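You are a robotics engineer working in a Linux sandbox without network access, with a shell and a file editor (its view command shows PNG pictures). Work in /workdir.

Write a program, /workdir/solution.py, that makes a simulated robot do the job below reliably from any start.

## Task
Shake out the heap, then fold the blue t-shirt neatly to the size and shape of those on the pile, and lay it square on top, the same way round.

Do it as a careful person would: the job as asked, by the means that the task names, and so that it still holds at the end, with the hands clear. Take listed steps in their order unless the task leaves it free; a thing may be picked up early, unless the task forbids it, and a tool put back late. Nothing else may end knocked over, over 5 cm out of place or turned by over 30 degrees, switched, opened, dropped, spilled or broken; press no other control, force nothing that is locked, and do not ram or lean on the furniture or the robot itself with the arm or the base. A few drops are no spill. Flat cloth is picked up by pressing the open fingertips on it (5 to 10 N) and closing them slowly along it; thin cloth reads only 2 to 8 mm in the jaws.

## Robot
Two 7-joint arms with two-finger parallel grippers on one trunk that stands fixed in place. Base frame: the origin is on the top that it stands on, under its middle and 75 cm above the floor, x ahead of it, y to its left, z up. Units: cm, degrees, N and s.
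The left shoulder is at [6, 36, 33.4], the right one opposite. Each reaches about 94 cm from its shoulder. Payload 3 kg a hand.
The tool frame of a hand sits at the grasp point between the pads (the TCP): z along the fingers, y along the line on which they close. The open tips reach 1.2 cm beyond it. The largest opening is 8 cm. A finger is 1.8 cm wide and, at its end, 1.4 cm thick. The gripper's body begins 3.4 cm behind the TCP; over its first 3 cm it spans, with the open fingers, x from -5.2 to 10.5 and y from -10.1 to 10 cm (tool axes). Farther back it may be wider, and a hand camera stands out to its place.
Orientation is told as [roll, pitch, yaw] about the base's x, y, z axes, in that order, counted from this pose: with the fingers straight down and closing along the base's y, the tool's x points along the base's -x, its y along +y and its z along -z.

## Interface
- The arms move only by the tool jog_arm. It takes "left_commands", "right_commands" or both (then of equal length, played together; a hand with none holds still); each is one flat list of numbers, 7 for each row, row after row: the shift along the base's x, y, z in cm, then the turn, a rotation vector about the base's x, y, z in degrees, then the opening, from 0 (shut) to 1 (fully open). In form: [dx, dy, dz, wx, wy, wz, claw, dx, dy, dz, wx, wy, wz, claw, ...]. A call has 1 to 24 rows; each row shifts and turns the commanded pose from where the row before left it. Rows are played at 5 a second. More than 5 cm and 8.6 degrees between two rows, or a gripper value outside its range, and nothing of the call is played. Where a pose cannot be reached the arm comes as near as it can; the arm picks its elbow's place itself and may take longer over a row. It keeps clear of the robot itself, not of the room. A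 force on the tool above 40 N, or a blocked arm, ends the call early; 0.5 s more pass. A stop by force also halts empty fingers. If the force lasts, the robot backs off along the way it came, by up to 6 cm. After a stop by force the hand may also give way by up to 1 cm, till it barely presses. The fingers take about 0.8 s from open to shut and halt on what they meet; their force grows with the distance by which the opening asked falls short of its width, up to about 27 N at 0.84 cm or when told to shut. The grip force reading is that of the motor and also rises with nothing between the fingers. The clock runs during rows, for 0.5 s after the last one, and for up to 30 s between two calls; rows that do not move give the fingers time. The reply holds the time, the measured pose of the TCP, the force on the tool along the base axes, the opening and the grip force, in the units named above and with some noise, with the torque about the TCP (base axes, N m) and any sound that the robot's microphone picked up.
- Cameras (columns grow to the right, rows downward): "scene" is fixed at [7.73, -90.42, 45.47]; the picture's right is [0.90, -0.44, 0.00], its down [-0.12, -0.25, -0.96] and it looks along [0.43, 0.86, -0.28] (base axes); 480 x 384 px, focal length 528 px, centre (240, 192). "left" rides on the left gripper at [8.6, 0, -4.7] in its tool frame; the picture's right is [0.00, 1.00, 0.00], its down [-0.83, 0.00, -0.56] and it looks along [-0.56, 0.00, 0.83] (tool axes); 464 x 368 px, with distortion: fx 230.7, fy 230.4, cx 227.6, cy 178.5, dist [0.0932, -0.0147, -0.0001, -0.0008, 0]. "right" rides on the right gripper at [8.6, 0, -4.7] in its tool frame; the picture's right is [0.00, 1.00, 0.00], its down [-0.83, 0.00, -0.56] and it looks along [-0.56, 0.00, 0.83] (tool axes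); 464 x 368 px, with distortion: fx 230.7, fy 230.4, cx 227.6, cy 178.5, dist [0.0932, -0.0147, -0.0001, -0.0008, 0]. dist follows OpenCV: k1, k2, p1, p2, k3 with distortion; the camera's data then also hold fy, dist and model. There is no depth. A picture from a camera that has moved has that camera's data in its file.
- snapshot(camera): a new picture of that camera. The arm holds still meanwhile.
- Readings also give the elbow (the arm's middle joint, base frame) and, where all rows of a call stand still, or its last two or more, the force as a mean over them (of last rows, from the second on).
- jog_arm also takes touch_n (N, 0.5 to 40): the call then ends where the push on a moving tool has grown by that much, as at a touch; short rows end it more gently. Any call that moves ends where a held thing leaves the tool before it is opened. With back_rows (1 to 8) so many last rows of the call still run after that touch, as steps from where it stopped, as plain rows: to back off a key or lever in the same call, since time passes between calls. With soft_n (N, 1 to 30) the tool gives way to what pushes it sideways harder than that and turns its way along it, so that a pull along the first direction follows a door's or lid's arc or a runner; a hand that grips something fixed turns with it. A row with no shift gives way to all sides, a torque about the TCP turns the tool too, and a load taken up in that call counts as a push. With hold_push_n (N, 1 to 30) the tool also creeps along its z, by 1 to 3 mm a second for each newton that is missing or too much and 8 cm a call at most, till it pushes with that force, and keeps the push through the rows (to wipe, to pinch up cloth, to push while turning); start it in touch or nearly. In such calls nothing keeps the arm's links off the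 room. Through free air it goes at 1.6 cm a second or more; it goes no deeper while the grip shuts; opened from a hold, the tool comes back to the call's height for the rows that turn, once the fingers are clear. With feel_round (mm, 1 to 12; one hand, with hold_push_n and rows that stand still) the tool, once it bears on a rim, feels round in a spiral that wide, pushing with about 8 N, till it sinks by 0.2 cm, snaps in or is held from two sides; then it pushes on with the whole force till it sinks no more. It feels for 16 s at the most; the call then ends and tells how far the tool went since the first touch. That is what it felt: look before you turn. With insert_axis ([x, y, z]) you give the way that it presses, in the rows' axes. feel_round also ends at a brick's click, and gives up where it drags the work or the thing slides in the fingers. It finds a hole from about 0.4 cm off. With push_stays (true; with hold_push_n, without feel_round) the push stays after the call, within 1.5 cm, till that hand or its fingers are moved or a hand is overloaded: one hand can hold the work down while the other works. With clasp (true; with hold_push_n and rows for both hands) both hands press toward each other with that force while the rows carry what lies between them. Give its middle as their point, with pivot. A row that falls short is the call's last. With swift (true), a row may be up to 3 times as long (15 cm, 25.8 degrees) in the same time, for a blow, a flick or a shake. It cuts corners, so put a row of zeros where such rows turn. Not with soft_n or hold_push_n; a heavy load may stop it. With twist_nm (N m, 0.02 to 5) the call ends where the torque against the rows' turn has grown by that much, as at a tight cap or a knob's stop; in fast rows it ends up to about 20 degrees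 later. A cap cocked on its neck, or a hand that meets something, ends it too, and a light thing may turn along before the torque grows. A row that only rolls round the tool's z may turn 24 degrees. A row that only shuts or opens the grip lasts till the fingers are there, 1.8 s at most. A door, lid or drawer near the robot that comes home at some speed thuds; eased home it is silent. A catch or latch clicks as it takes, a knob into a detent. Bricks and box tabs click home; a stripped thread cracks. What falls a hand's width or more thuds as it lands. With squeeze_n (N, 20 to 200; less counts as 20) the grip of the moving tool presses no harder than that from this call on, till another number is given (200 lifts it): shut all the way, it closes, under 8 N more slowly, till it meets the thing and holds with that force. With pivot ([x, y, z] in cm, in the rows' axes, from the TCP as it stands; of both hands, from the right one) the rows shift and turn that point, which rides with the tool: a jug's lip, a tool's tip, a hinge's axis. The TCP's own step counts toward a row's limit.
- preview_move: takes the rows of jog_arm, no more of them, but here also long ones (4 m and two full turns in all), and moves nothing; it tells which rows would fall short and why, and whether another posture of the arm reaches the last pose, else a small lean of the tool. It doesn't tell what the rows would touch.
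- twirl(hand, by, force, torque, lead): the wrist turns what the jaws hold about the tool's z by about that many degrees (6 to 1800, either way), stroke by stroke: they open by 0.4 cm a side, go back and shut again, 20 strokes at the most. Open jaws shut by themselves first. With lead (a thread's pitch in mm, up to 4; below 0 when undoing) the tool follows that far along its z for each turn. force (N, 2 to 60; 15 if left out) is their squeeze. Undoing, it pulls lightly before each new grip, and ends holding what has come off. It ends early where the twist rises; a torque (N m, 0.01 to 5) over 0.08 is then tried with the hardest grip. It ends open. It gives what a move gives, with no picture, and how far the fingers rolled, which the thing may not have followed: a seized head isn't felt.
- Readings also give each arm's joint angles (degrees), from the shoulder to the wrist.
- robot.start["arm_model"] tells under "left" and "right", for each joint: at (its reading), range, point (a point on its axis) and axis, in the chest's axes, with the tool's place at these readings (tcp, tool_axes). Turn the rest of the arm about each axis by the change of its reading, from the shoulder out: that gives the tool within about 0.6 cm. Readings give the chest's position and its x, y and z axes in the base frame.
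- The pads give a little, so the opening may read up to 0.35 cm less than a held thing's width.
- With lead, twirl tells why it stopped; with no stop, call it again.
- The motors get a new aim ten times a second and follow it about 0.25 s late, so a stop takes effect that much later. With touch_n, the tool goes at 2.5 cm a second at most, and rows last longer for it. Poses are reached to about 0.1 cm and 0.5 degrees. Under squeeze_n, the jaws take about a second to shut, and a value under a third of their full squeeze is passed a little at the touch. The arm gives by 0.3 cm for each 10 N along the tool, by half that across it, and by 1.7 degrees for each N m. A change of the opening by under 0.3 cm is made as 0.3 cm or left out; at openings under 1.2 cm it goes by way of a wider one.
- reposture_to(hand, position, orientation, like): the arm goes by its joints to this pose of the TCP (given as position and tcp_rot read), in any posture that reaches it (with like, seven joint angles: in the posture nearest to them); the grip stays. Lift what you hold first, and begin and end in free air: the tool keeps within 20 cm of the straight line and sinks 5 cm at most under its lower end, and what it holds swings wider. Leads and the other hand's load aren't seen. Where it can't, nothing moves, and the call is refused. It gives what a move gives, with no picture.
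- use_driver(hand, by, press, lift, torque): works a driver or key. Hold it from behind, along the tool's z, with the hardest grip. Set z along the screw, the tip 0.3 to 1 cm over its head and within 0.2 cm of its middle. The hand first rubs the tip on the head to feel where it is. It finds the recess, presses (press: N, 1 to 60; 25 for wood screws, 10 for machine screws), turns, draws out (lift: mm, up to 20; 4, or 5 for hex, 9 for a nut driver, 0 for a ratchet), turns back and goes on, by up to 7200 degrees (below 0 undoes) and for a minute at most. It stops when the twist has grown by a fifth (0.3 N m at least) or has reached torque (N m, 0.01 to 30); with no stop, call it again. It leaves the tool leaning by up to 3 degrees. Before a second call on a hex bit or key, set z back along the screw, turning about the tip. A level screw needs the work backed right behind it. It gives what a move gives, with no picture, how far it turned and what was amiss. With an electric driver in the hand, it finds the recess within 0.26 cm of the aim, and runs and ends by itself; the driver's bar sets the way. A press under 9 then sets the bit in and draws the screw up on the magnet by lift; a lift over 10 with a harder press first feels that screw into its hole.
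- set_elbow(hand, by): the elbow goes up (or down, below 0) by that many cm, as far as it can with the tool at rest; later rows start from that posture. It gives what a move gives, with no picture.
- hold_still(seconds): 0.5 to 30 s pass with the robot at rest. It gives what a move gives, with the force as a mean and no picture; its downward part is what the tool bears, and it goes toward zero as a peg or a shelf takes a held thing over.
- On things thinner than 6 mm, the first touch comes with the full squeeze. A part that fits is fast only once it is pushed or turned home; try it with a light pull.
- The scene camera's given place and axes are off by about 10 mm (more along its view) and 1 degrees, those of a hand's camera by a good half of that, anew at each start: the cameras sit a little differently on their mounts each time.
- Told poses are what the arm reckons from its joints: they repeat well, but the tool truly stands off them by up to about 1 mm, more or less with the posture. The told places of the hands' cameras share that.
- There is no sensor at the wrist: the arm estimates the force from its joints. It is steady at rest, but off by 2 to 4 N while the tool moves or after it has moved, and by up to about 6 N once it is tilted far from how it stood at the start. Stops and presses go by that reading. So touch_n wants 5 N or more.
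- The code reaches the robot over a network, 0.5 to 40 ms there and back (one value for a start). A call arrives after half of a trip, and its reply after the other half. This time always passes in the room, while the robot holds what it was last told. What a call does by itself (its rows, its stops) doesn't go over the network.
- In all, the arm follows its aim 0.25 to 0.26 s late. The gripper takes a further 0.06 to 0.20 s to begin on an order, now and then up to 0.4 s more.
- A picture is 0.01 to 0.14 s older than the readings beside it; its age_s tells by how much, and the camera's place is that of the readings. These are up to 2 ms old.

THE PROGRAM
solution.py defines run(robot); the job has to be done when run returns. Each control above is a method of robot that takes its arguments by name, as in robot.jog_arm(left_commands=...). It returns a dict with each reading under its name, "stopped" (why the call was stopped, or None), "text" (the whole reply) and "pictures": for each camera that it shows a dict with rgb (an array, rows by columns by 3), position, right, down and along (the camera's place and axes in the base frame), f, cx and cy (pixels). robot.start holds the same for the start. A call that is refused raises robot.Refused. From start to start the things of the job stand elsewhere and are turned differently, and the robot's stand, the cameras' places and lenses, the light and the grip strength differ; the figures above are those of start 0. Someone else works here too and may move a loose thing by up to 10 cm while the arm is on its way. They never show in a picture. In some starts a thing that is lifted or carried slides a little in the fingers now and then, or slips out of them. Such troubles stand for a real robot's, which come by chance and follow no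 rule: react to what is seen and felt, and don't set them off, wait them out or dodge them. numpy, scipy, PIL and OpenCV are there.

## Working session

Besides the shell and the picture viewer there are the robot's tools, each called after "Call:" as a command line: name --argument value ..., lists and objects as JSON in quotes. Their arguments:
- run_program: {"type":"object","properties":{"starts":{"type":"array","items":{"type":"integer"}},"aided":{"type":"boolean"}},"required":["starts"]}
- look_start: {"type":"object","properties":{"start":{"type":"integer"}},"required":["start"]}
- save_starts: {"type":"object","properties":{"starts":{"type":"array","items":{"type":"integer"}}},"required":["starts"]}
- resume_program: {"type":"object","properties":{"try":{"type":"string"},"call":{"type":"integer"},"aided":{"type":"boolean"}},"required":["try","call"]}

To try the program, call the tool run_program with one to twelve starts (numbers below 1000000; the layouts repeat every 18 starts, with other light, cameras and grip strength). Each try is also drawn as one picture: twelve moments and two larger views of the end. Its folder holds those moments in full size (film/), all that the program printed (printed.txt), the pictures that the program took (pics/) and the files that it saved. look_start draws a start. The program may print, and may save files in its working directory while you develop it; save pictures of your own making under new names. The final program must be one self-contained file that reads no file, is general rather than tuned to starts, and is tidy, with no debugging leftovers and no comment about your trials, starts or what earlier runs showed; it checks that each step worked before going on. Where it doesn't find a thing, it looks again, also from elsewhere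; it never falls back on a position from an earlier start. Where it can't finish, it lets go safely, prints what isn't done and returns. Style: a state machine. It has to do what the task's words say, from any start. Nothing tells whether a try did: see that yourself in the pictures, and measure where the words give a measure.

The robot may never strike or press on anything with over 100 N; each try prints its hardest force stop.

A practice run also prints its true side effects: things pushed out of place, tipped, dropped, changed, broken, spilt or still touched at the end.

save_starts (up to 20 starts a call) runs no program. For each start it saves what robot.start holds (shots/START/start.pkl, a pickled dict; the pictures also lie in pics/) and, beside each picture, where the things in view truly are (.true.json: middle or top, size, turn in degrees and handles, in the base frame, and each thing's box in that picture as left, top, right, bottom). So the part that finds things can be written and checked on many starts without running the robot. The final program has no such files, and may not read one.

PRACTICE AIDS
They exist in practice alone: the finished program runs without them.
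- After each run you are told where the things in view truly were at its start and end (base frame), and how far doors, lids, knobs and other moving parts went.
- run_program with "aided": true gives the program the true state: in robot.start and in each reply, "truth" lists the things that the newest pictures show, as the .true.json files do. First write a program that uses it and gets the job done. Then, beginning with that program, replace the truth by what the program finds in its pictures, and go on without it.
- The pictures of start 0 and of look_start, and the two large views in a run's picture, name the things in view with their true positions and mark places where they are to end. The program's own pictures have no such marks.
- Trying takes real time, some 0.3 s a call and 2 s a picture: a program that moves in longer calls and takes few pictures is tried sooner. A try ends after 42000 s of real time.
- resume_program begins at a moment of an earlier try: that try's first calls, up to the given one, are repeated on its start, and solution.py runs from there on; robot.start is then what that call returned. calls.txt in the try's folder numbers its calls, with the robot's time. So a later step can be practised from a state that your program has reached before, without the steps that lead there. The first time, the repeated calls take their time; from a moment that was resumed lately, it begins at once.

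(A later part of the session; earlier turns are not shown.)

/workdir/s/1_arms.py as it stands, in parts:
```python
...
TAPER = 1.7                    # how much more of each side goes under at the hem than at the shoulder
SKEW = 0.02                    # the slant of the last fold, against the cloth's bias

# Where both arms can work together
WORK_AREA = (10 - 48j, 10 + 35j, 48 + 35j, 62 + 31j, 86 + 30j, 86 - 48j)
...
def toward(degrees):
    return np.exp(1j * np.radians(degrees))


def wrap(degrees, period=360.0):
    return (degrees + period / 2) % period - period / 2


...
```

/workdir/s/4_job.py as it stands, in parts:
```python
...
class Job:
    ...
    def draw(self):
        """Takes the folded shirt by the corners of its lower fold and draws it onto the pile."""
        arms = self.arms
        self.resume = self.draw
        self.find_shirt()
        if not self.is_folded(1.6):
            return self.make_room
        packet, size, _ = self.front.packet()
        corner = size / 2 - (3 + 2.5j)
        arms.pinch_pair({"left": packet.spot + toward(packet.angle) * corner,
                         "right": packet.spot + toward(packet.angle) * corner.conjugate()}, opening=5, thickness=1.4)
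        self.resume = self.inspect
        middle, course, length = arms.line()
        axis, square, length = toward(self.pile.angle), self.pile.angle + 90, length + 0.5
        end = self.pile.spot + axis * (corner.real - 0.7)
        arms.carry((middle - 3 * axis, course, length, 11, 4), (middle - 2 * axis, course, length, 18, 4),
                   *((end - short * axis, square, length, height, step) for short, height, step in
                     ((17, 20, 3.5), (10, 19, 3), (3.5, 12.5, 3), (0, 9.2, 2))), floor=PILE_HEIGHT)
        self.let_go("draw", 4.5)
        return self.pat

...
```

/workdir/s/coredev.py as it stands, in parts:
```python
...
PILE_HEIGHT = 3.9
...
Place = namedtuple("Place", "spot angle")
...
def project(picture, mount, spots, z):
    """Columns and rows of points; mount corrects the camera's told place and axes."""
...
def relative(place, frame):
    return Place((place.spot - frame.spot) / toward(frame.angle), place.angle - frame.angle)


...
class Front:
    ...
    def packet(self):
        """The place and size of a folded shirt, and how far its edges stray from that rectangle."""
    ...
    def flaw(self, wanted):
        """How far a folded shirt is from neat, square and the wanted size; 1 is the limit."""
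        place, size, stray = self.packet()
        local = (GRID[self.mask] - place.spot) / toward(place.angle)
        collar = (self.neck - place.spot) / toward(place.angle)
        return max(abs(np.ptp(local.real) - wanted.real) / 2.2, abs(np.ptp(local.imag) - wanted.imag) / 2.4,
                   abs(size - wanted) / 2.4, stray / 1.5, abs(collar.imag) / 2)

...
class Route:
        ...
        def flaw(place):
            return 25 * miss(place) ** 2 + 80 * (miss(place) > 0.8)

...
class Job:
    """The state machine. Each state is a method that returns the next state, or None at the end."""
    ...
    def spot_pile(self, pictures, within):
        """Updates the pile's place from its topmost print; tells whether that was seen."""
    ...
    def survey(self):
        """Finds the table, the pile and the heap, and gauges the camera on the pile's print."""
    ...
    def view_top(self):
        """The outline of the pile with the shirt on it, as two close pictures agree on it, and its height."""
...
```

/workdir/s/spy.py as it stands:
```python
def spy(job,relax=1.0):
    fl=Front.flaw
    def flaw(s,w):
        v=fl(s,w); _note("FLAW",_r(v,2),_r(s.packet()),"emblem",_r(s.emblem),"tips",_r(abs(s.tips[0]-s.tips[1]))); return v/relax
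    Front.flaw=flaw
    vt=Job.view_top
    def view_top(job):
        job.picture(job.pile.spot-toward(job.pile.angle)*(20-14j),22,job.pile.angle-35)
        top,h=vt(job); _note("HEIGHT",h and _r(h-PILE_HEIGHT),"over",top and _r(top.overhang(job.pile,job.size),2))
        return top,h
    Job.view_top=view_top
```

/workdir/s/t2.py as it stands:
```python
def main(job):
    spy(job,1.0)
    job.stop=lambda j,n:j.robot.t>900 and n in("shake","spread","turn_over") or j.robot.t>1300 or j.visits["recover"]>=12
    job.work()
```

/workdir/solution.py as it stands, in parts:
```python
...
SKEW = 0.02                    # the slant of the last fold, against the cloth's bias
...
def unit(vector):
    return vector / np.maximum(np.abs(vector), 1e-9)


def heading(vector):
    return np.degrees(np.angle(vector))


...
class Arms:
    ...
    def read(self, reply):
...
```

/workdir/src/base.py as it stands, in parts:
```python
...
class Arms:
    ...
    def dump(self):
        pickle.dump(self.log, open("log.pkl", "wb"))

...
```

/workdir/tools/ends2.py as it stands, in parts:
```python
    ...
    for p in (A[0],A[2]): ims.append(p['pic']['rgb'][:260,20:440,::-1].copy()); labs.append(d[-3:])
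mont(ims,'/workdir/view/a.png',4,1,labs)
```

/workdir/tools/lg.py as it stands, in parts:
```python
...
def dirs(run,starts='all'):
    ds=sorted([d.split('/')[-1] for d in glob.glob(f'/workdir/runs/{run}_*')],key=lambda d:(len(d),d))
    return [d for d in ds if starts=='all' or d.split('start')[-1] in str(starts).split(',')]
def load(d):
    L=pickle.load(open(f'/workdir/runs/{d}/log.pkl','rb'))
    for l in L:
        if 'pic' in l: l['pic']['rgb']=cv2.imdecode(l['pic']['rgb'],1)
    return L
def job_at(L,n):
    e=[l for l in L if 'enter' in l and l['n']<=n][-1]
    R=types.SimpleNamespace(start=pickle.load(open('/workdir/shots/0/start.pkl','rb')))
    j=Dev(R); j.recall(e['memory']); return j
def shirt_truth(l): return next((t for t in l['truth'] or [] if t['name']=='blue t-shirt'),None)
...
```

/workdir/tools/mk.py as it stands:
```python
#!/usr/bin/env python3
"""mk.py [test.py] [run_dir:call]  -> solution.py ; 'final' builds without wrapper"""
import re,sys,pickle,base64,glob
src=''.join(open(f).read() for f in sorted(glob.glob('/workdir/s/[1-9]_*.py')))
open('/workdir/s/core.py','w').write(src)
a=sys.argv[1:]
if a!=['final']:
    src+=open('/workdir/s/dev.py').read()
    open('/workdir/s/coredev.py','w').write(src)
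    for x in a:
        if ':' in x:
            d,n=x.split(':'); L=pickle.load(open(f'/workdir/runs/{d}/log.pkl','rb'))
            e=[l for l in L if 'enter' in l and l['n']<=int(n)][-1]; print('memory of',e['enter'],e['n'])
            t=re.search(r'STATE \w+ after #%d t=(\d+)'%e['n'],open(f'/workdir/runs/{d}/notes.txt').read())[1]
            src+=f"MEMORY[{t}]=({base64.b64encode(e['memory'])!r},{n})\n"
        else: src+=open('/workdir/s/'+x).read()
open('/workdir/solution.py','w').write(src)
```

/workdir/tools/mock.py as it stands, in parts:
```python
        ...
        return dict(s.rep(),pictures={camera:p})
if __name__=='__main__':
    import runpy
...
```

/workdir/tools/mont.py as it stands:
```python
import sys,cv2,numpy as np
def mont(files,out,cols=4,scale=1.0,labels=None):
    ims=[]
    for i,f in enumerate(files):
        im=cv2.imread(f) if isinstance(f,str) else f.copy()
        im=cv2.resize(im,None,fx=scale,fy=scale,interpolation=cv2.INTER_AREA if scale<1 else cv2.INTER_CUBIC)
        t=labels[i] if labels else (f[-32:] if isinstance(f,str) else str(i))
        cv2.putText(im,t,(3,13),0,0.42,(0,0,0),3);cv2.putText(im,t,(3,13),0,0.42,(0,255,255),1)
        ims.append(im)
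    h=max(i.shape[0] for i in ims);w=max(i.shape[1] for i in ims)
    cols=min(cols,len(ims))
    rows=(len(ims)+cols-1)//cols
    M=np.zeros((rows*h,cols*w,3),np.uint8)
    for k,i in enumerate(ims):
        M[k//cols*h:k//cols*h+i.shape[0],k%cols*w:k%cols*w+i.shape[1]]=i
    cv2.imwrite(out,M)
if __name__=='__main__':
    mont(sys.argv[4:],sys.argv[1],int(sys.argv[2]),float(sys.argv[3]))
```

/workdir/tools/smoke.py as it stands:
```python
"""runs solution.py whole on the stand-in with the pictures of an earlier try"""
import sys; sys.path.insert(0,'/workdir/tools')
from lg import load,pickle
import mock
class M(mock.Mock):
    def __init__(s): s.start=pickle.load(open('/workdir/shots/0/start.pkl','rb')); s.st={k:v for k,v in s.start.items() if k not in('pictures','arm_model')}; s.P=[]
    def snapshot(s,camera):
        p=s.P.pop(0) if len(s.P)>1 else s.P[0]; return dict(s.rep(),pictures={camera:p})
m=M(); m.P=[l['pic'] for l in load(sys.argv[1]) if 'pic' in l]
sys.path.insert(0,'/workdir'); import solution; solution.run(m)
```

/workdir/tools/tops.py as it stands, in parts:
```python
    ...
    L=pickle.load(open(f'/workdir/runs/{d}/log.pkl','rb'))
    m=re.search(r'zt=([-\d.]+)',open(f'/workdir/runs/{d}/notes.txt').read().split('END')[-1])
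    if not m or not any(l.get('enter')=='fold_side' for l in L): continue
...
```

```bash
cd /tmp; cat > /workdir/tools/flap.py <<'E'
import sys; sys.path.insert(0,'/workdir/tools')
from lg import *
import re,os
R=[]
for run in sys.argv[1:]:
  for d in dirs(run):
    if not os.path.exists(f'/workdir/runs/{d}/log.pkl'): continue
    L=pickle.load(open(f'/workdir/runs/{d}/log.pkl','rb')); N=open(f'/workdir/runs/{d}/notes.txt').read().split('\n')
    sk=re.search(r'^SKEW = ([-\d.]+)',open(f'/workdir/runs/{d}/solution.py').read(),re.M); sk=float(sk[1]) if sk else 0
    for e in L:
        if e.get('enter')!='fold_bottom': continue
        pre=[l for l in L if 'pic' in l and l['n']<=e['n']][-1:]
        post=[l for l in L if 'pic' in l and l['n']>e['n']][:2]
        if not post or not pre or not post[-1]['truth']: continue
        t0,t1=shirt_truth(pre[0]),shirt_truth(post[-1])
        i=next(k for k,l in enumerate(N) if l.startswith('STATE fold_bottom after #%d'%e['n']))
        if any('TROUBLE' in l for l in N[i:i+8]): continue
        H=[l for l in N[i:i+16] if re.search(r'n=\d+S?H',l)][0]
        g=[complex(*map(float,m)) for m in re.findall(r' [lr]\[([-\d.]+),([-\d.]+),',H)]
        C=lambda p:complex(*p[:2]); m=np.mean(g); ax=unit(m-C(t0['neck'])); loc=lambda p:(C(p)-m)/ax
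        F=[l for l in N[i:i+18] if l.startswith('FLAW')]
        hem0=sorted([loc(p) for p in t0['own_corners'][:2]],key=np.imag); hem1=sorted([loc(p) for p in t1['own_corners'][:2]],key=np.imag)
        c0=sorted(map(loc,t0['corners']),key=np.real)[2:]
        r=[sk,heading(ax),heading((g[0]-g[1])/1j/ax),np.mean(hem0).imag,np.mean(c0).imag,np.mean(hem1).imag,loc(t1['neck']).imag,np.ptp(np.imag(hem0)),np.ptp(np.imag(hem1))]
        R.append(r); print(d,'skew %.2f ax %.1f course %.1f hem0 %.1f out0 %.1f -> hem1 %.1f neck1 %.1f gap %.1f %.1f'%tuple(r),F[0][5:50] if F else '')
R=np.array(R); y=R[:,5]-R[:,3]
for cols in ([2],[1,2],[1,2,4]):
    A=np.c_[R[:,cols],np.ones(len(R))]; c=np.linalg.lstsq(A,y,rcond=None)[0]; print(cols,np.round(c,2),'sd %.2f -> %.2f'%(y.std(),(y-A@c).std()))
E
python3 /workdir/tools/flap.py 029 030 031 032 033 034 037 038 039 2>&1 | cut -c1-220
```

```text
029_start90 skew 0.00 ax 1.9 course 0.1 hem0 -0.0 out0 0.5 -> hem1 -2.3 neck1 -0.1 gap 12.2 30.8 
029_start97 skew 0.00 ax 0.0 course -0.0 hem0 1.0 out0 0.1 -> hem1 0.2 neck1 -0.2 gap 5.1 9.1 1.06 [[(35.2, 1.0), 0.6], (37.6, 28.9), 1.6]
031_start109 skew 0.00 ax -1.2 course 0.9 hem0 1.0 out0 0.5 -> hem1 -1.2 neck1 -1.4 gap 4.0 5.1 0.78 [[(34.6, -1.0), 0.9], (35.8, 28.2), 0.9]
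031_start111 skew 0.00 ax -0.1 course -0.2 hem0 0.4 out0 0.4 -> hem1 0.6 neck1 -1.5 gap 2.4 4.1 0.97 [[(33.4, -0.6), 3.8], (36.1, 28.0), 1.5]
031_start112 skew 0.00 ax -0.4 course -0.6 hem0 -1.5 out0 -0.2 -> hem1 -1.4 neck1 -0.9 gap 4.5 6.7 0.81 [[(34.2, -0.5), 0.8], (36.4, 28.5), 1.0]
031_start123 skew 0.00 ax -2.0 course -1.7 hem0 -1.5 out0 -0.2 -> hem1 0.6 neck1 -1.1 gap 3.7 8.8 1.06 [[(33.4, 1.6), -0.2], (37.0, 28.8), 1.4]
031_start125 skew 0.00 ax -0.7 course 0.2 hem0 0.2 out0 0.3 -> hem1 -0.0 neck1 0.3 gap 4.2 8.3 1.09 [[(34.5, 0.8), 1.2], (35.5, 28.9), 1.6]
032_start128 skew 0.00 ax -2.1 course -1.6 hem0 -2.0 out0 -0.8 -> hem1 0.5 neck1 0.1 gap 3.3 12.3 0.97 [[(34.5, 1.0), -1.7], (38.2, 28.2), 1.5]
032_start132 skew 0.00 ax -2.6 course 0.8 hem0 1.9 out0 1.0 -> hem1 0.1 neck1 -1.6 gap 3.7 7.3 0.49 [[(32.8, -0.0), 0.2], (37.6, 28.0), 0.7]
032_start135 skew 0.00 ax -3.0 course 0.6 hem0 1.5 out0 1.2 -> hem1 -1.0 neck1 -2.7 gap 3.2 12.6 0.79 [[(34.3, 0.8), 1.4], (38.5, 28.8), 0.9]
032_start137 skew 0.00 ax 0.5 course 0.6 hem0 1.3 out0 0.1 -> hem1 1.3 neck1 -0.6 gap 5.2 8.4 0.51 [[(34.5, -0.4), 2.7], (37.3, 27.9), 0.8]
033_start132 skew 0.02 ax -2.6 course 2.6 hem0 1.9 out0 1.0 -> hem1 0.1 neck1 -0.8 gap 3.7 9.6 0.62 [[(32.5, 0.6), -1.3], (37.3, 28.2), 0.9]
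034_start144 skew 0.02 ax -0.9 course -0.5 hem0 0.0 out0 -0.5 -> hem1 -1.0 neck1 -0.8 gap 1.3 4.6 0.86 [[(35.2, 0.6), 1.5], (36.7, 27.9), 1.3] 
034_start149 skew 0.02 ax -1.4 course 0.8 hem0 1.0 out0 0.2 -> hem1 0.4 neck1 -0.9 gap 0.9 6.5 0.88 [[(33.5, 1.6), -1.4], (36.1, 28.3), 1.3]
034_start152 skew 0.02 ax -0.7 course -0.4 hem0 -0.0 out0 -0.7 -> hem1 0.1 neck1 0.4 gap 5.1 7.1 0.9 [[(34.9, 2.6), -2.3], (36.4, 28.4), 1.3] 
034_start154 skew 0.02 ax -0.4 course 2.2 hem0 0.8 out0 0.3 -> hem1 -2.7 neck1 0.3 gap 4.4 8.8 1.44 [[(33.5, 0.4), 0.4], (37.6, 28.0), 2.2] 
034_start157 skew 0.02 ax -1.2 course 2.8 hem0 -0.1 out0 0.9 -> hem1 -1.5 neck1 0.5 gap 3.3 9.0 0.91 [[(33.9, -0.9), 0.9], (37.0, 28.5), 1.4]
037_start154 skew 0.02 ax -0.1 course 1.4 hem0 -0.6 out0 -0.4 -> hem1 -2.8 neck1 -0.5 gap 5.7 5.7 0.73 [[(34.1, 0.4), 2.4], (36.4, 28.6), 1.1] 
038_start149 skew 0.02 ax -1.6 course 0.5 hem0 0.2 out0 -0.4 -> hem1 0.3 neck1 1.0 gap 7.4 9.6 
039_start163 skew 0.02 ax 0.0 course 1.3 hem0 0.9 out0 -0.8 -> hem1 -1.4 neck1 -0.3 gap 7.4 8.9 1.41 [[(34.4, -0.7), -0.8], (36.4, 28.2), 2.1
039_start163 skew 0.02 ax 2.3 course 0.9 hem0 -0.1 out0 -0.9 -> hem1 -3.0 neck1 -0.6 gap 4.3 7.0 1.59 [[(34.8, -0.4), 1.6], (36.7, 28.2), 2.4]
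039_start164 skew 0.02 ax 0.8 course 1.5 hem0 -0.3 out0 0.0 -> hem1 -0.1 neck1 -1.3 gap 5.9 12.4 0.58 [[(35.4, -1.8), 3.1], (36.1, 28.8), 0.9]
039_start165 skew 0.02 ax -4.3 course 2.1 hem0 0.1 out0 0.6 -> hem1 0.3 neck1 -1.8 gap 1.7 2.5 0.51 [[(35.1, 2.5), 0.3], (37.0, 27.4), 0.7] 
039_start166 skew 0.02 ax 2.1 course -0.2 hem0 -1.7 out0 -0.9 -> hem1 -3.3 neck1 0.3 gap 2.9 3.8 0.74 [[(34.1, -0.2), 0.4], (36.7, 28.6), 1.1]
039_start167 skew 0.02 ax 6.5 course -0.8 hem0 0.2 out0 0.1 -> hem1 1.2 neck1 -0.3 gap 4.2 8.3 0.69 [[(36.0, -2.2), 6.9], (36.4, 27.1), 1.0]
039_start168 skew 0.02 ax -3.0 course 1.7 hem0 0.5 out0 0.0 -> hem1 -1.4 neck1 -0.7 gap 4.6 6.8 0.88 [[(35.2, 1.8), -1.4], (37.9, 27.9), 1.3]
039_start169 skew 0.02 ax -0.2 course 1.3 hem0 -0.4 out0 0.2 -> hem1 -2.7 neck1 -0.6 gap 5.9 6.6 0.72 [[(34.1, -0.9), 0.1], (37.9, 29.0), 1.1]
039_start171 skew 0.02 ax -3.2 course 4.6 hem0 2.7 out0 2.2 -> hem1 -2.2 neck1 -2.3 gap 8.1 10.7 0.94 [[(35.1, -0.9), 2.4], (37.6, 27.9), 1.4]
039_start172 skew 0.02 ax -1.6 course 0.0 hem0 -0.4 out0 -0.3 -> hem1 0.1 neck1 -0.8 gap 2.2 4.3 0.62 [[(34.7, 1.5), -0.8], (38.2, 27.7), 0.8]
039_start174 skew 0.02 ax -2.0 course 2.0 hem0 1.5 out0 0.5 -> hem1 -0.5 neck1 0.5 gap 4.1 4.4 0.57 [[(34.2, 0.7), -2.1], (37.3, 27.6), 0.9]
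039_start176 skew 0.02 ax 0.2 course 1.5 hem0 0.6 out0 0.1 -> hem1 -0.5 neck1 -1.2 gap 10.2 9.0 0.79 [[(34.3, 1.8), 1.4], (37.0, 28.1), 1.2] 
039_start178 skew 0.02 ax -0.5 course 2.1 hem0 2.2 out0 0.1 -> hem1 -0.1 neck1 -1.0 gap 5.2 5.9 0.7 [[(35.6, 0.3), 0.1], (35.5, 27.8), 1.0] e
[2] [-0.86 -0.36] sd 1.56 -> 1.07
[1, 2] [-0.13 -0.93 -0.39] sd 1.56 -> 1.04
[1, 2, 4] [-0.14 -0.91 -0.07 -0.4 ] sd 1.56 -> 1.04
```

```bash
cd /workdir; cat tools/ed.py | head -20; python3 - <<'E'
import re
p='/workdir/s/1_arms.py'; s=open(p).read()
s=s.replace("SKEW = 0.02                    #","SKEW = 0.01                    #")
s=s.replace("""against the cloth's bias
""","""against the cloth's bias
OVERSWING = 0.35               # the share of a slanting draw's angle by which the shirt swings past it
""")
open(p,'w').write(s)
p='/workdir/s/4_job.py'; s=open(p).read()
old="""        axis, square, length = toward(self.pile.angle), self.pile.angle + 90, length + 0.5
"""
new="""        shear = wrap(heading(middle - self.front.neck) - course + 90)
        square = 90 + (1 - OVERSWING) * self.pile.angle - shear / 2
        axis, length = toward(self.pile.angle), length + 0.5
"""
assert old in s
open(p,'w').write(s.replace(old,new))
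E
python3 tools/mk.py spy.py t2.py; cd /tmp; python3 /workdir/tools/smoke.py 034_start157 2>&1 | tail -8; cd /workdir; python3 tools/mk.py final; wc solution.py; python3 -m pyflakes solution.py 2>&1 | head; grep -n "open(\|print(" solution.py
```

```text
def sub(f,a,b):
    f='/workdir/s/'+{1:'1_arms',2:'2_vision',3:'3_pile',4:'4_job','d':'dev'}[f]+'.py'
    s=open(f).read(); assert s.count(a)>=1,(f,a); open(f,'w').write(s.replace(a,b))
def between(f,a,b,new):
    f='/workdir/s/'+{1:'1_arms',2:'2_vision',3:'3_pile',4:'4_job','d':'dev'}[f]+'.py'
    s=open(f).read(); i=s.index(a); j=s.index(b,i+1); open(f,'w').write(s[:i]+new+s[j:])
t=265 loosen shake spread spread lay_flat fold_side fold_side fold_bottom draw
 1376  8129 68094 solution.py
python3.13: No module named pyflakes
871:            print(f"Not done: {' and '.join(filter(None, undone)) or 'the last check'} ({reason}).")
1372:            print(f"The hands could not be taken clear ({trouble}).")
```

Call:
run_program --starts '[180,181,182,183,184,185,188,190,191,193,195,197]' --aided false

```text
start 180: the program ran to its end; ended at 834 s after 452 calls; force stops 0; side effects: none; picture: runs/040_start180/film.png
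truly, at the start (base frame, cm): blue t-shirt middle [44.9, -18.4, 3.9], its own corners (two of the hem, then the upper outer ends) [[35.6, -20.3, 0.0], [45.8, -16.3, -0.3], [38.4, -31.8, 0.7], [37.3, -13.3, -0.3]], the middle of its top edge [56.2, -20.3, 0.0], 12% lying open
truly, at the end (base frame, cm): blue t-shirt middle [59.3, 55.2, 4.7], its own corners (two of the hem, then the upper outer ends) [[47.2, 53.3, 4.3], [47.8, 60.3, 4.4], [51.0, 59.9, 4.4], [50.8, 52.0, 4.3]], the middle of its top edge [40.8, 58.1, 3.7], 30% lying open; folded blue t-shirt middle [57.9, 55.3, 2.5], turned 84.0 degrees

start 181: the program ran to its end; ended at 427 s after 256 calls; force stops 0; side effects: none; picture: runs/040_start181/film.png
truly, at the start (base frame, cm): blue t-shirt middle [49.2, -16.3, 4.1], its own corners (two of the hem, then the upper outer ends) [[58.2, -13.4, 0.2], [48.6, -18.4, -0.1], [54.1, -2.2, 0.9], [57.3, -20.6, -0.2]], the middle of its top edge [37.8, -15.7, 0.2], 12% lying open
truly, at the end (base frame, cm): blue t-shirt middle [55.6, 66.2, 4.9], its own corners (two of the hem, then the upper outer ends) [[45.4, 56.7, 4.4], [42.8, 72.3, 4.1], [45.7, 72.9, 5.0], [46.2, 57.9, 5.3]], the middle of its top edge [36.5, 64.2, 3.8], 30% lying open; folded blue t-shirt middle [53.7, 65.9, 2.6], turned 95.0 degrees

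start 182: the program ran to its end; ended at 661 s after 366 calls; force stops 0; side effects: none; picture: runs/040_start182/film.png
truly, at the start (base frame, cm): blue t-shirt middle [69.5, -29.2, 4.2], its own corners (two of the hem, then the upper outer ends) [[61.9, -34.7, 0.3], [69.5, -27.0, 0.0], [69.1, -44.1, 1.0], [60.5, -27.6, 0.0]], the middle of its top edge [80.6, -26.3, 0.3], 12% lying open
truly, at the end (base frame, cm): blue t-shirt middle [60.3, 33.9, 4.9], its own corners (two of the hem, then the upper outer ends) [[55.4, 22.2, 4.6], [50.4, 27.0, 5.0], [53.8, 29.6, 4.8], [59.4, 21.4, 4.7]], the middle of its top edge [48.2, 20.0, 2.6], 30% lying open

start 183: the program ran to its end; ended at 450 s after 261 calls; force stops 0; side effects: none; picture: runs/040_start183/film.png
truly, at the start (base frame, cm): blue t-shirt middle [53.1, -15.0, 4.2], its own corners (two of the hem, then the upper outer ends) [[62.0, -11.9, 0.3], [52.5, -17.1, 0.0], [57.7, -0.8, 1.0], [61.3, -19.1, -0.1]], the middle of its top edge [41.7, -14.6, 0.3], 12% lying open
truly, at the end (base frame, cm): blue t-shirt middle [54.3, 52.8, 5.1], its own corners (two of the hem, then the upper outer ends) [[43.2, 44.1, 4.5], [41.8, 50.8, 4.3], [46.4, 55.0, 5.8], [46.6, 52.3, 5.4]], the middle of its top edge [36.1, 50.3, 3.9], 29% lying open; folded blue t-shirt middle [53.2, 52.9, 2.8], turned 102.0 degrees; folded blue t-shirt middle [52.5, 53.5, 0.7], turned 100.0 degrees

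start 184: the program ran to its end; ended at 416 s after 254 calls; force stops 0; side effects: none; picture: runs/040_start184/film.png
truly, at the start (base frame, cm): blue t-shirt middle [50.7, -16.8, 5.1], its own corners (two of the hem, then the upper outer ends) [[59.6, -19.4, -0.1], [56.8, -18.0, -0.1], [58.7, -10.6, 2.3], [57.8, -11.5, -0.1]], the middle of its top edge [47.7, -16.3, 8.5], 10% lying open
truly, at the end (base frame, cm): blue t-shirt middle [58.4, 53.6, 4.9], its own corners (two of the hem, then the upper outer ends) [[48.8, 46.0, 4.7], [48.5, 51.0, 4.6], [48.2, 55.4, 4.6], [54.2, 43.1, 4.5]], the middle of its top edge [41.1, 46.3, 3.9], 30% lying open; folded blue t-shirt middle [56.8, 53.1, 2.7], turned 115.0 degrees

start 185: the program ran to its end; ended at 371 s after 231 calls; force stops 0; side effects: none; picture: runs/040_start185/film.png
truly, at the start (base frame, cm): blue t-shirt middle [49.3, -17.3, 4.6], its own corners (two of the hem, then the upper outer ends) [[58.1, -20.0, -0.6], [55.3, -18.6, -0.6], [57.4, -11.2, 1.8], [56.4, -12.1, -0.7]], the middle of its top edge [46.3, -16.7, 8.0], 10% lying open
truly, at the end (base frame, cm): blue t-shirt middle [67.6, 61.0, 4.5], its own corners (two of the hem, then the upper outer ends) [[54.3, 55.8, 3.6], [56.1, 68.1, 4.0], [60.4, 67.1, 4.8], [59.3, 52.5, 3.7]], the middle of its top edge [49.6, 61.3, 3.3], 29% lying open

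start 188: the program ran to its end; ended at 408 s after 244 calls; force stops 0; side effects: none; picture: runs/040_start188/film.png
truly, at the start (base frame, cm): blue t-shirt middle [44.4, -24.8, 5.1], its own corners (two of the hem, then the upper outer ends) [[52.6, -28.8, -0.1], [50.1, -26.9, -0.1], [53.2, -19.9, 2.3], [52.1, -20.7, -0.1]], the middle of its top edge [41.4, -23.8, 8.5], 10% lying open
truly, at the end (base frame, cm): blue t-shirt middle [70.8, 43.7, 4.9], its own corners (two of the hem, then the upper outer ends) [[59.0, 38.9, 4.5], [60.4, 48.4, 4.1], [61.3, 52.5, 4.3], [65.9, 44.8, 5.8]], the middle of its top edge [52.0, 45.1, 3.9], 30% lying open

start 190: the program ran to its end; ended at 510 s after 294 calls; force stops 0; side effects: none; picture: runs/040_start190/film.png
truly, at the start (base frame, cm): blue t-shirt middle [46.4, -23.6, 4.8], its own corners (two of the hem, then the upper outer ends) [[54.8, -27.4, -0.4], [52.2, -25.6, -0.5], [55.1, -18.6, 2.0], [54.0, -19.3, -0.5]], the middle of its top edge [43.4, -22.7, 8.1], 10% lying open
truly, at the end (base frame, cm): blue t-shirt middle [72.4, 46.7, 4.5], its own corners (two of the hem, then the upper outer ends) [[61.2, 47.6, 4.3], [62.4, 54.9, 4.3], [64.8, 50.4, 3.8], [64.3, 40.7, 4.2]], the middle of its top edge [54.1, 50.1, 3.6], 30% lying open

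start 191: the program ran to its end; ended at 968 s after 529 calls; force stops 0; side effects: none; picture: runs/040_start191/film.png
truly, at the start (base frame, cm): blue t-shirt middle [36.4, -35.2, 5.0], its own corners (two of the hem, then the upper outer ends) [[43.4, -41.2, -0.2], [41.4, -38.8, -0.3], [46.2, -32.8, 2.2], [45.0, -33.3, -0.3]], the middle of its top edge [33.8, -33.5, 8.3], 10% lying open
truly, at the end (base frame, cm): blue t-shirt middle [77.2, 24.9, 4.8], its own corners (two of the hem, then the upper outer ends) [[64.6, 20.4, 4.5], [67.3, 30.1, 4.2], [68.5, 31.0, 5.1], [70.7, 24.1, 4.6]], the middle of its top edge [58.0, 24.9, 3.7], 30% lying open

start 193: the program ran to its end; ended at 346 s after 214 calls; force stops 0; side effects: none; picture: runs/040_start193/film.png
truly, at the start (base frame, cm): blue t-shirt middle [50.8, -18.2, 3.6], its own corners (two of the hem, then the upper outer ends) [[60.0, -16.0, -0.3], [50.0, -20.3, -0.6], [56.8, -4.6, 0.4], [58.5, -23.1, -0.7]], the middle of its top edge [39.5, -16.7, -0.3], 12% lying open
truly, at the end (base frame, cm): blue t-shirt middle [69.5, 61.5, 4.4], its own corners (two of the hem, then the upper outer ends) [[57.0, 56.0, 4.0], [58.4, 66.0, 3.5], [62.9, 65.6, 3.9], [62.0, 57.1, 4.6]], the middle of its top edge [50.5, 63.6, 3.3], 31% lying open

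start 195: the program ran to its end; ended at 520 s after 307 calls; force stops 0; side effects: none; picture: runs/040_start195/film.png
truly, at the start (base frame, cm): blue t-shirt middle [43.8, -24.6, 3.5], its own corners (two of the hem, then the upper outer ends) [[34.3, -25.0, -0.4], [45.0, -22.7, -0.7], [35.2, -36.8, 0.3], [37.1, -18.3, -0.8]], the middle of its top edge [54.6, -28.3, -0.4], 12% lying open
truly, at the end (base frame, cm): blue t-shirt middle [75.2, 40.6, 4.3], its own corners (two of the hem, then the upper outer ends) [[64.0, 31.2, 4.8], [65.2, 50.6, 4.2], [69.0, 48.0, 4.1], [64.0, 34.6, 4.8]], the middle of its top edge [57.1, 44.4, 3.2], 30% lying open

start 197: the program ran to its end; ended at 511 s after 299 calls; force stops 0; side effects: none; picture: runs/040_start197/film.png
truly, at the start (base frame, cm): blue t-shirt middle [51.0, -20.7, 5.4], its own corners (two of the hem, then the upper outer ends) [[43.5, -15.4, 0.2], [45.7, -17.6, 0.2], [41.5, -24.1, 2.6], [42.7, -23.5, 0.1]], the middle of its top edge [53.8, -22.1, 8.7], 10% lying open
truly, at the end (base frame, cm): blue t-shirt middle [82.0, 50.0, 5.1], its own corners (two of the hem, then the upper outer ends) [[69.7, 47.9, 5.4], [72.1, 57.2, 5.1], [74.1, 50.5, 4.8], [71.2, 44.5, 5.7]], the middle of its top edge [63.7, 53.6, 4.1], 29% lying open
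```

```bash
cd /workdir; ls runs/040_start182/pics | head -20 | tr '\n' ' '; cat runs/040_start182/pics/$(ls runs/040_start182/pics | grep json | tail -1); echo; tail -22 runs/040_start182/calls.txt | cut -c1-200; cat runs/040_start*/printed.txt
```

```text
000_left.json 000_left.png 000_right.json 000_right.png 000_scene.json 000_scene.png 003_left.json 003_left.png 006_left.json 006_left.png 010_left.json 010_left.png 013_left.json 013_left.png 021_left.json 021_left.png 024_left.json 024_left.png 028_left.json 028_left.png {"position": [59.6, 52.5, 50.89], "right": [1.0, -0.0011, 0.0017], "down": [-0.0019, -0.8276, 0.5613], "along": [0.0008, -0.5613, -0.8276], "f": 230.7, "cx": 227.6, "cy": 178.5, "fy": 230.4, "dist": [0.0932, -0.0147, -0.0001, -0.0008, 0], "model": "radial", "age_s": 0.019}
345 637.0 s hold_still
346 637.0 s snapshot
347 638.8 s jog_arm
348 639.7 s jog_arm
349 642.2 s jog_arm
350 643.6 s jog_arm
351 644.9 s jog_arm
352 645.8 s jog_arm
353 648.2 s jog_arm
354 649.2 s hold_still
355 649.2 s snapshot
356 650.3 s jog_arm
357 651.3 s hold_still
358 651.3 s snapshot
359 652.7 s jog_arm
360 655.4 s reposture_to
361 656.4 s hold_still
362 656.4 s snapshot
363 658.6 s jog_arm
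364 659.6 s hold_still
365 659.6 s snapshot
366 661.2 s jog_arm
```

```bash
cd /tmp; cat > /workdir/tools/fin.py <<'E'
"""fin.py RUN [starts]: judge final-build runs from their pics."""
import sys; sys.path.insert(0,'/workdir/tools')
from lg import *
import json,os
from PIL import Image
def pics(d):
    out=[]
    for f in sorted(glob.glob(f'/workdir/runs/{d}/pics/*_left.json'))[1:]:
        p={k:(np.array(v) if isinstance(v,list) else v) for k,v in json.load(open(f)).items()}
        p['rgb']=np.array(Image.open(f[:-4]+'png').convert('RGB')); p['n']=int(os.path.basename(f)[:-10]); out.append(p)
    return out
class Off(Job):
    def __init__(s,P):
        Job.__init__(s,types.SimpleNamespace(start=pickle.load(open('/workdir/shots/0/start.pkl','rb')))); s.P=list(P)
        s.arms.feel_table=lambda spot:None
    def picture(s,*a,**k): return s.P.pop(0)
ZT=pickle.load(open('/workdir/tools/zt.pkl','rb')) if os.path.exists('/workdir/tools/zt.pkl') else None
if ZT is None:
    ZT={}
    for f in sorted(glob.glob('/workdir/runs/0[23]*/notes.txt')):
        m=re.search(r'zt=([-\d.]+)',open(f).read())
        if m and float(m[1])!=0: ZT[int(f.split('start')[1].split('/')[0])]=float(m[1])
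    pickle.dump(ZT,open('/workdir/tools/zt.pkl','wb'))
def setup(d,zt):
    P=pics(d); j=Off(P); j.arms.table_z=zt; j.visits['survey']=1; assert j.survey()==j.make_room
    return P,j
if __name__=='__main__':
    run=sys.argv[1]; zts=dict((int(a.split(':')[0]),float(a.split(':')[1])) for a in sys.argv[2].split(','))
    rows=[]
    for st,zt in zts.items():
        d=f'{run}_start{st}'; P,j=setup(d,zt); home=j.home; close=P[5]
        tops=[k for k,p in enumerate(P) if abs(p['position'][2]-50.8)<0.7 and abs(p['right'][0]-1)<0.02]
        j.P=P[-4:-2]; j.pile_height=6.5; j.spot_pile(j.P,25); j.P=P[-2:]
        top,h=j.view_top(); pl,size,stray=top.packet()
        print(st,'inspections',len(tops),'size',rr(j.size),'shirt',rr(size),'stray %.1f flaw %.2f height %.1f'%(stray,top.flaw(j.size),h-PILE_HEIGHT),'vs home',rr(relative(pl,home)),'collar',rr((top.neck-pl.spot)/toward(pl.angle)))
        ims=[]
        k=tops[-2]; jj=Off([]); jj.__dict__.update(j.__dict__); jj.pile_height=PILE_HEIGHT; jj.pile=Place(74+0j,0); jj.spot_pile(P[k-3:k-1],12); berth=jj.pile
        for p,z,fr in ((P[k-1],4.9,berth),(P[k],4.9,berth),(P[-2],4.9,pl),(P[-1],4.9,pl)):
            res=0.135; G=fr.spot+toward(fr.angle)*(np.arange(-24,24,res)[:,None]+1j*np.arange(-20,20,res))
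            u,v=(a.astype(np.float32) for a in project(p,j.camera.mount,G,zt+z)); im=np.ascontiguousarray(cv2.remap(p['rgb'],u,v,cv2.INTER_CUBIC)[...,::-1])
            im=np.clip(im*(170/np.median(im[150:200,100:200,0])),0,255).astype(np.uint8)
            if fr is berth:
                for sx in (-1,1):
                    for sy in (-1,1): cv2.drawMarker(im,(int((20+sy*14.3)/res),int((24+sx*18.6)/res)),(0,255,255),0,int(5/res))
            ims.append(im)
        cv2.putText(ims[0],str(st),(120,16),0,0.6,(0,0,255),2); rows.append(np.hstack(ims))
    cv2.imwrite('/workdir/view/a.png',np.vstack(rows))
E
python3 /workdir/tools/fin.py 040 180:-0.3,181:-0.2,182:0,183:-0.1
```

```text
180 inspections 2 size (37.4, 28.8) shirt (37.6, 28.5) stray 0.9 flaw 0.60 height 3.1 vs home [(1.5, -0.6), -1.2] collar (-18.8, 0.9)
181 inspections 2 size (37.3, 28.6) shirt (37.0, 28.8) stray 1.3 flaw 0.86 height 2.9 vs home [(0.3, -0.7), 0.1] collar (-18.5, 0.1)
182 inspections 2 size (37.3, 28.6) shirt (35.5, 28.0) stray 0.8 flaw 0.78 height 3.2 vs home [(0.9, -0.0), -1.9] collar (-17.8, 0.6)
183 inspections 2 size (37.1, 28.5) shirt (36.4, 28.5) stray 1.4 flaw 0.94 height 3.9 vs home [(0.6, -0.4), -0.5] collar (-18.2, 1.2)
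```

View /workdir/view/a.png

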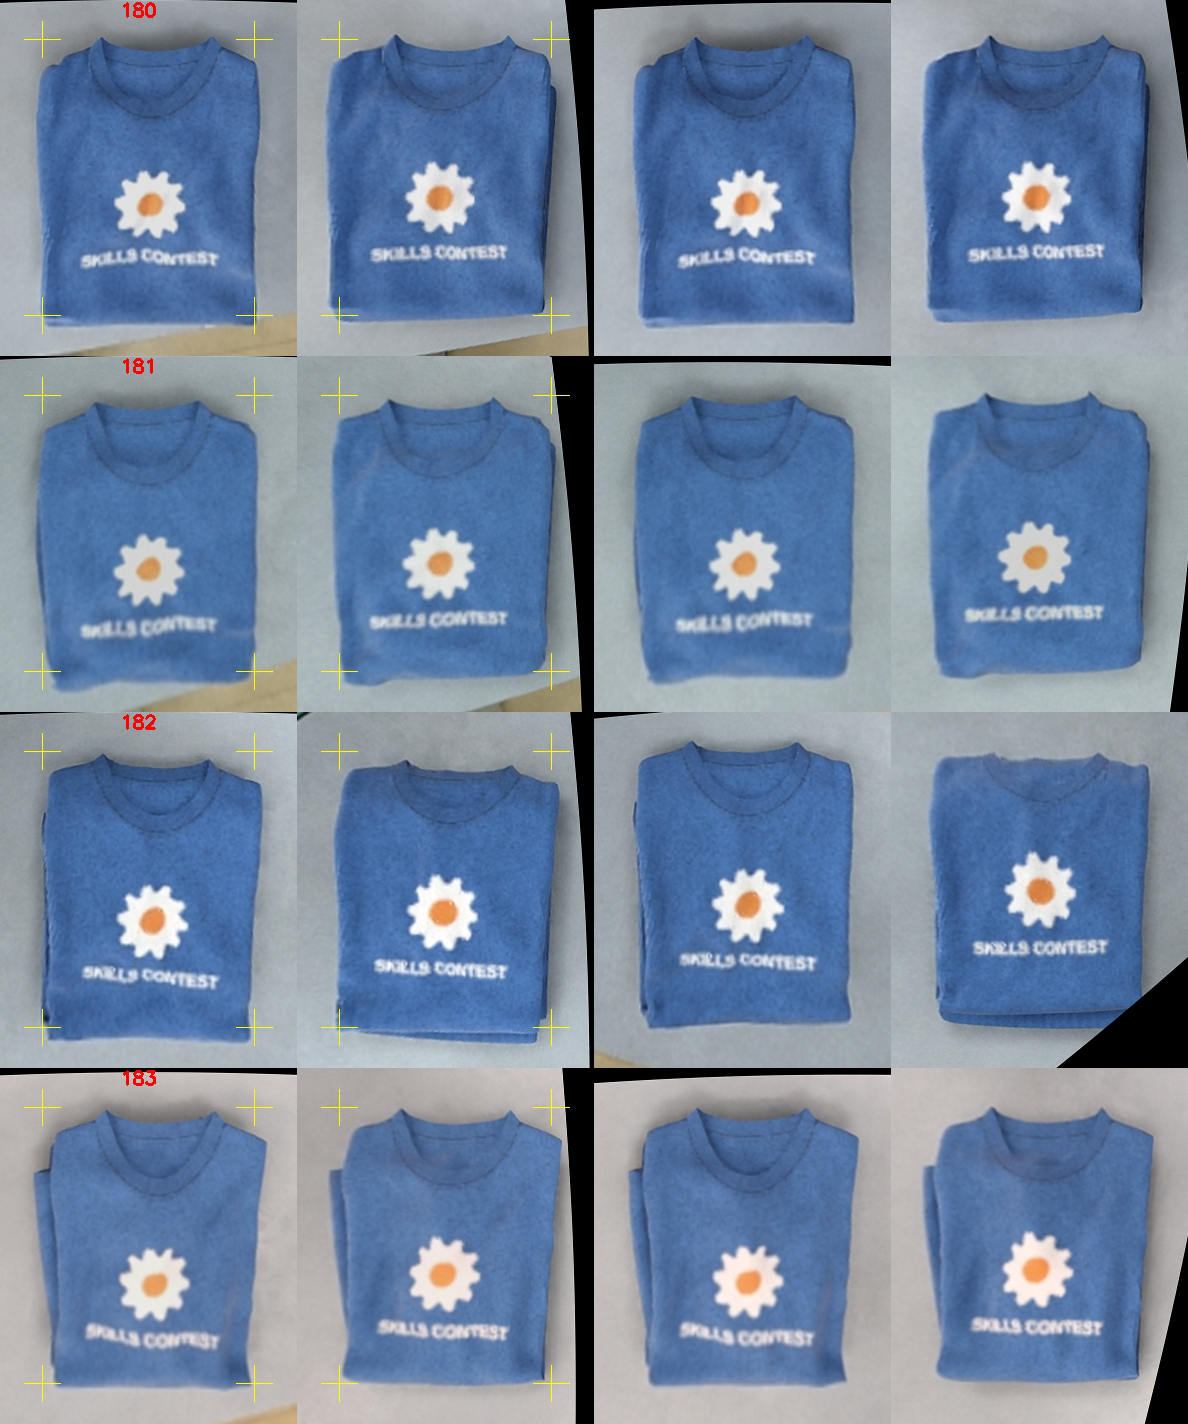

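```bash
cd /tmp; python3 /workdir/tools/fin.py 040 184:-0.1,185:-0.7,188:-0.1,190:-0.5; cp /workdir/view/a.png /workdir/view/b.png; python3 /workdir/tools/fin.py 040 191:-0.3,193:-0.7,195:-0.8,197:0.1
```

```text
184 inspections 2 size (37.2, 28.6) shirt (37.3, 28.2) stray 0.8 flaw 0.56 height 2.5 vs home [(0.1, -0.5), 0.2] collar (-18.7, 0.5)
185 inspections 2 size (37.2, 28.6) shirt (36.7, 28.2) stray 0.8 flaw 0.52 height 2.8 vs home [(1.6, -0.2), -1.5] collar (-18.4, -0.8)
188 inspections 2 size (37.2, 28.9) shirt (37.0, 28.4) stray 1.0 flaw 0.64 height 3.9 vs home [(0.8, -0.5), 0.5] collar (-18.5, 0.9)
190 inspections 2 size (37.4, 28.9) shirt (37.0, 28.7) stray 1.0 flaw 0.67 height 3.0 vs home [(1.8, -0.3), 1.1] collar (-18.5, -0.3)
191 inspections 2 size (37.3, 28.6) shirt (37.6, 27.3) stray 1.1 flaw 0.76 height 3.3 vs home [(-1.0, 1.5), -5.1] collar (-18.8, 0.3)
193 inspections 2 size (37.5, 29.0) shirt (38.2, 29.0) stray 0.9 flaw 0.61 height 3.5 vs home [(0.9, -1.0), -0.1] collar (-19.1, 0.8)
195 inspections 2 size (37.1, 28.6) shirt (37.3, 28.2) stray 1.0 flaw 0.66 height 2.6 vs home [(0.9, -0.3), -3.8] collar (-18.7, 0.9)
197 inspections 1 size (37.3, 28.6) shirt (37.3, 27.9) stray 1.0 flaw 0.65 height 3.2 vs home [(1.0, -0.1), 5.6] collar (-18.7, 0.8)Traceback (most recent call last):
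  File "/workdir/tools/fin.py", line 37, in <module>
    k=tops[-2]; jj=Off([]); jj.__dict__.update(j.__dict__); jj.pile_height=PILE_HEIGHT; jj.pile=Place(74+0j,0); jj.spot_pile(P[k-3:k-1],12); berth=jj.pile
      ~~~~^^^^
IndexError: list index out of range
```

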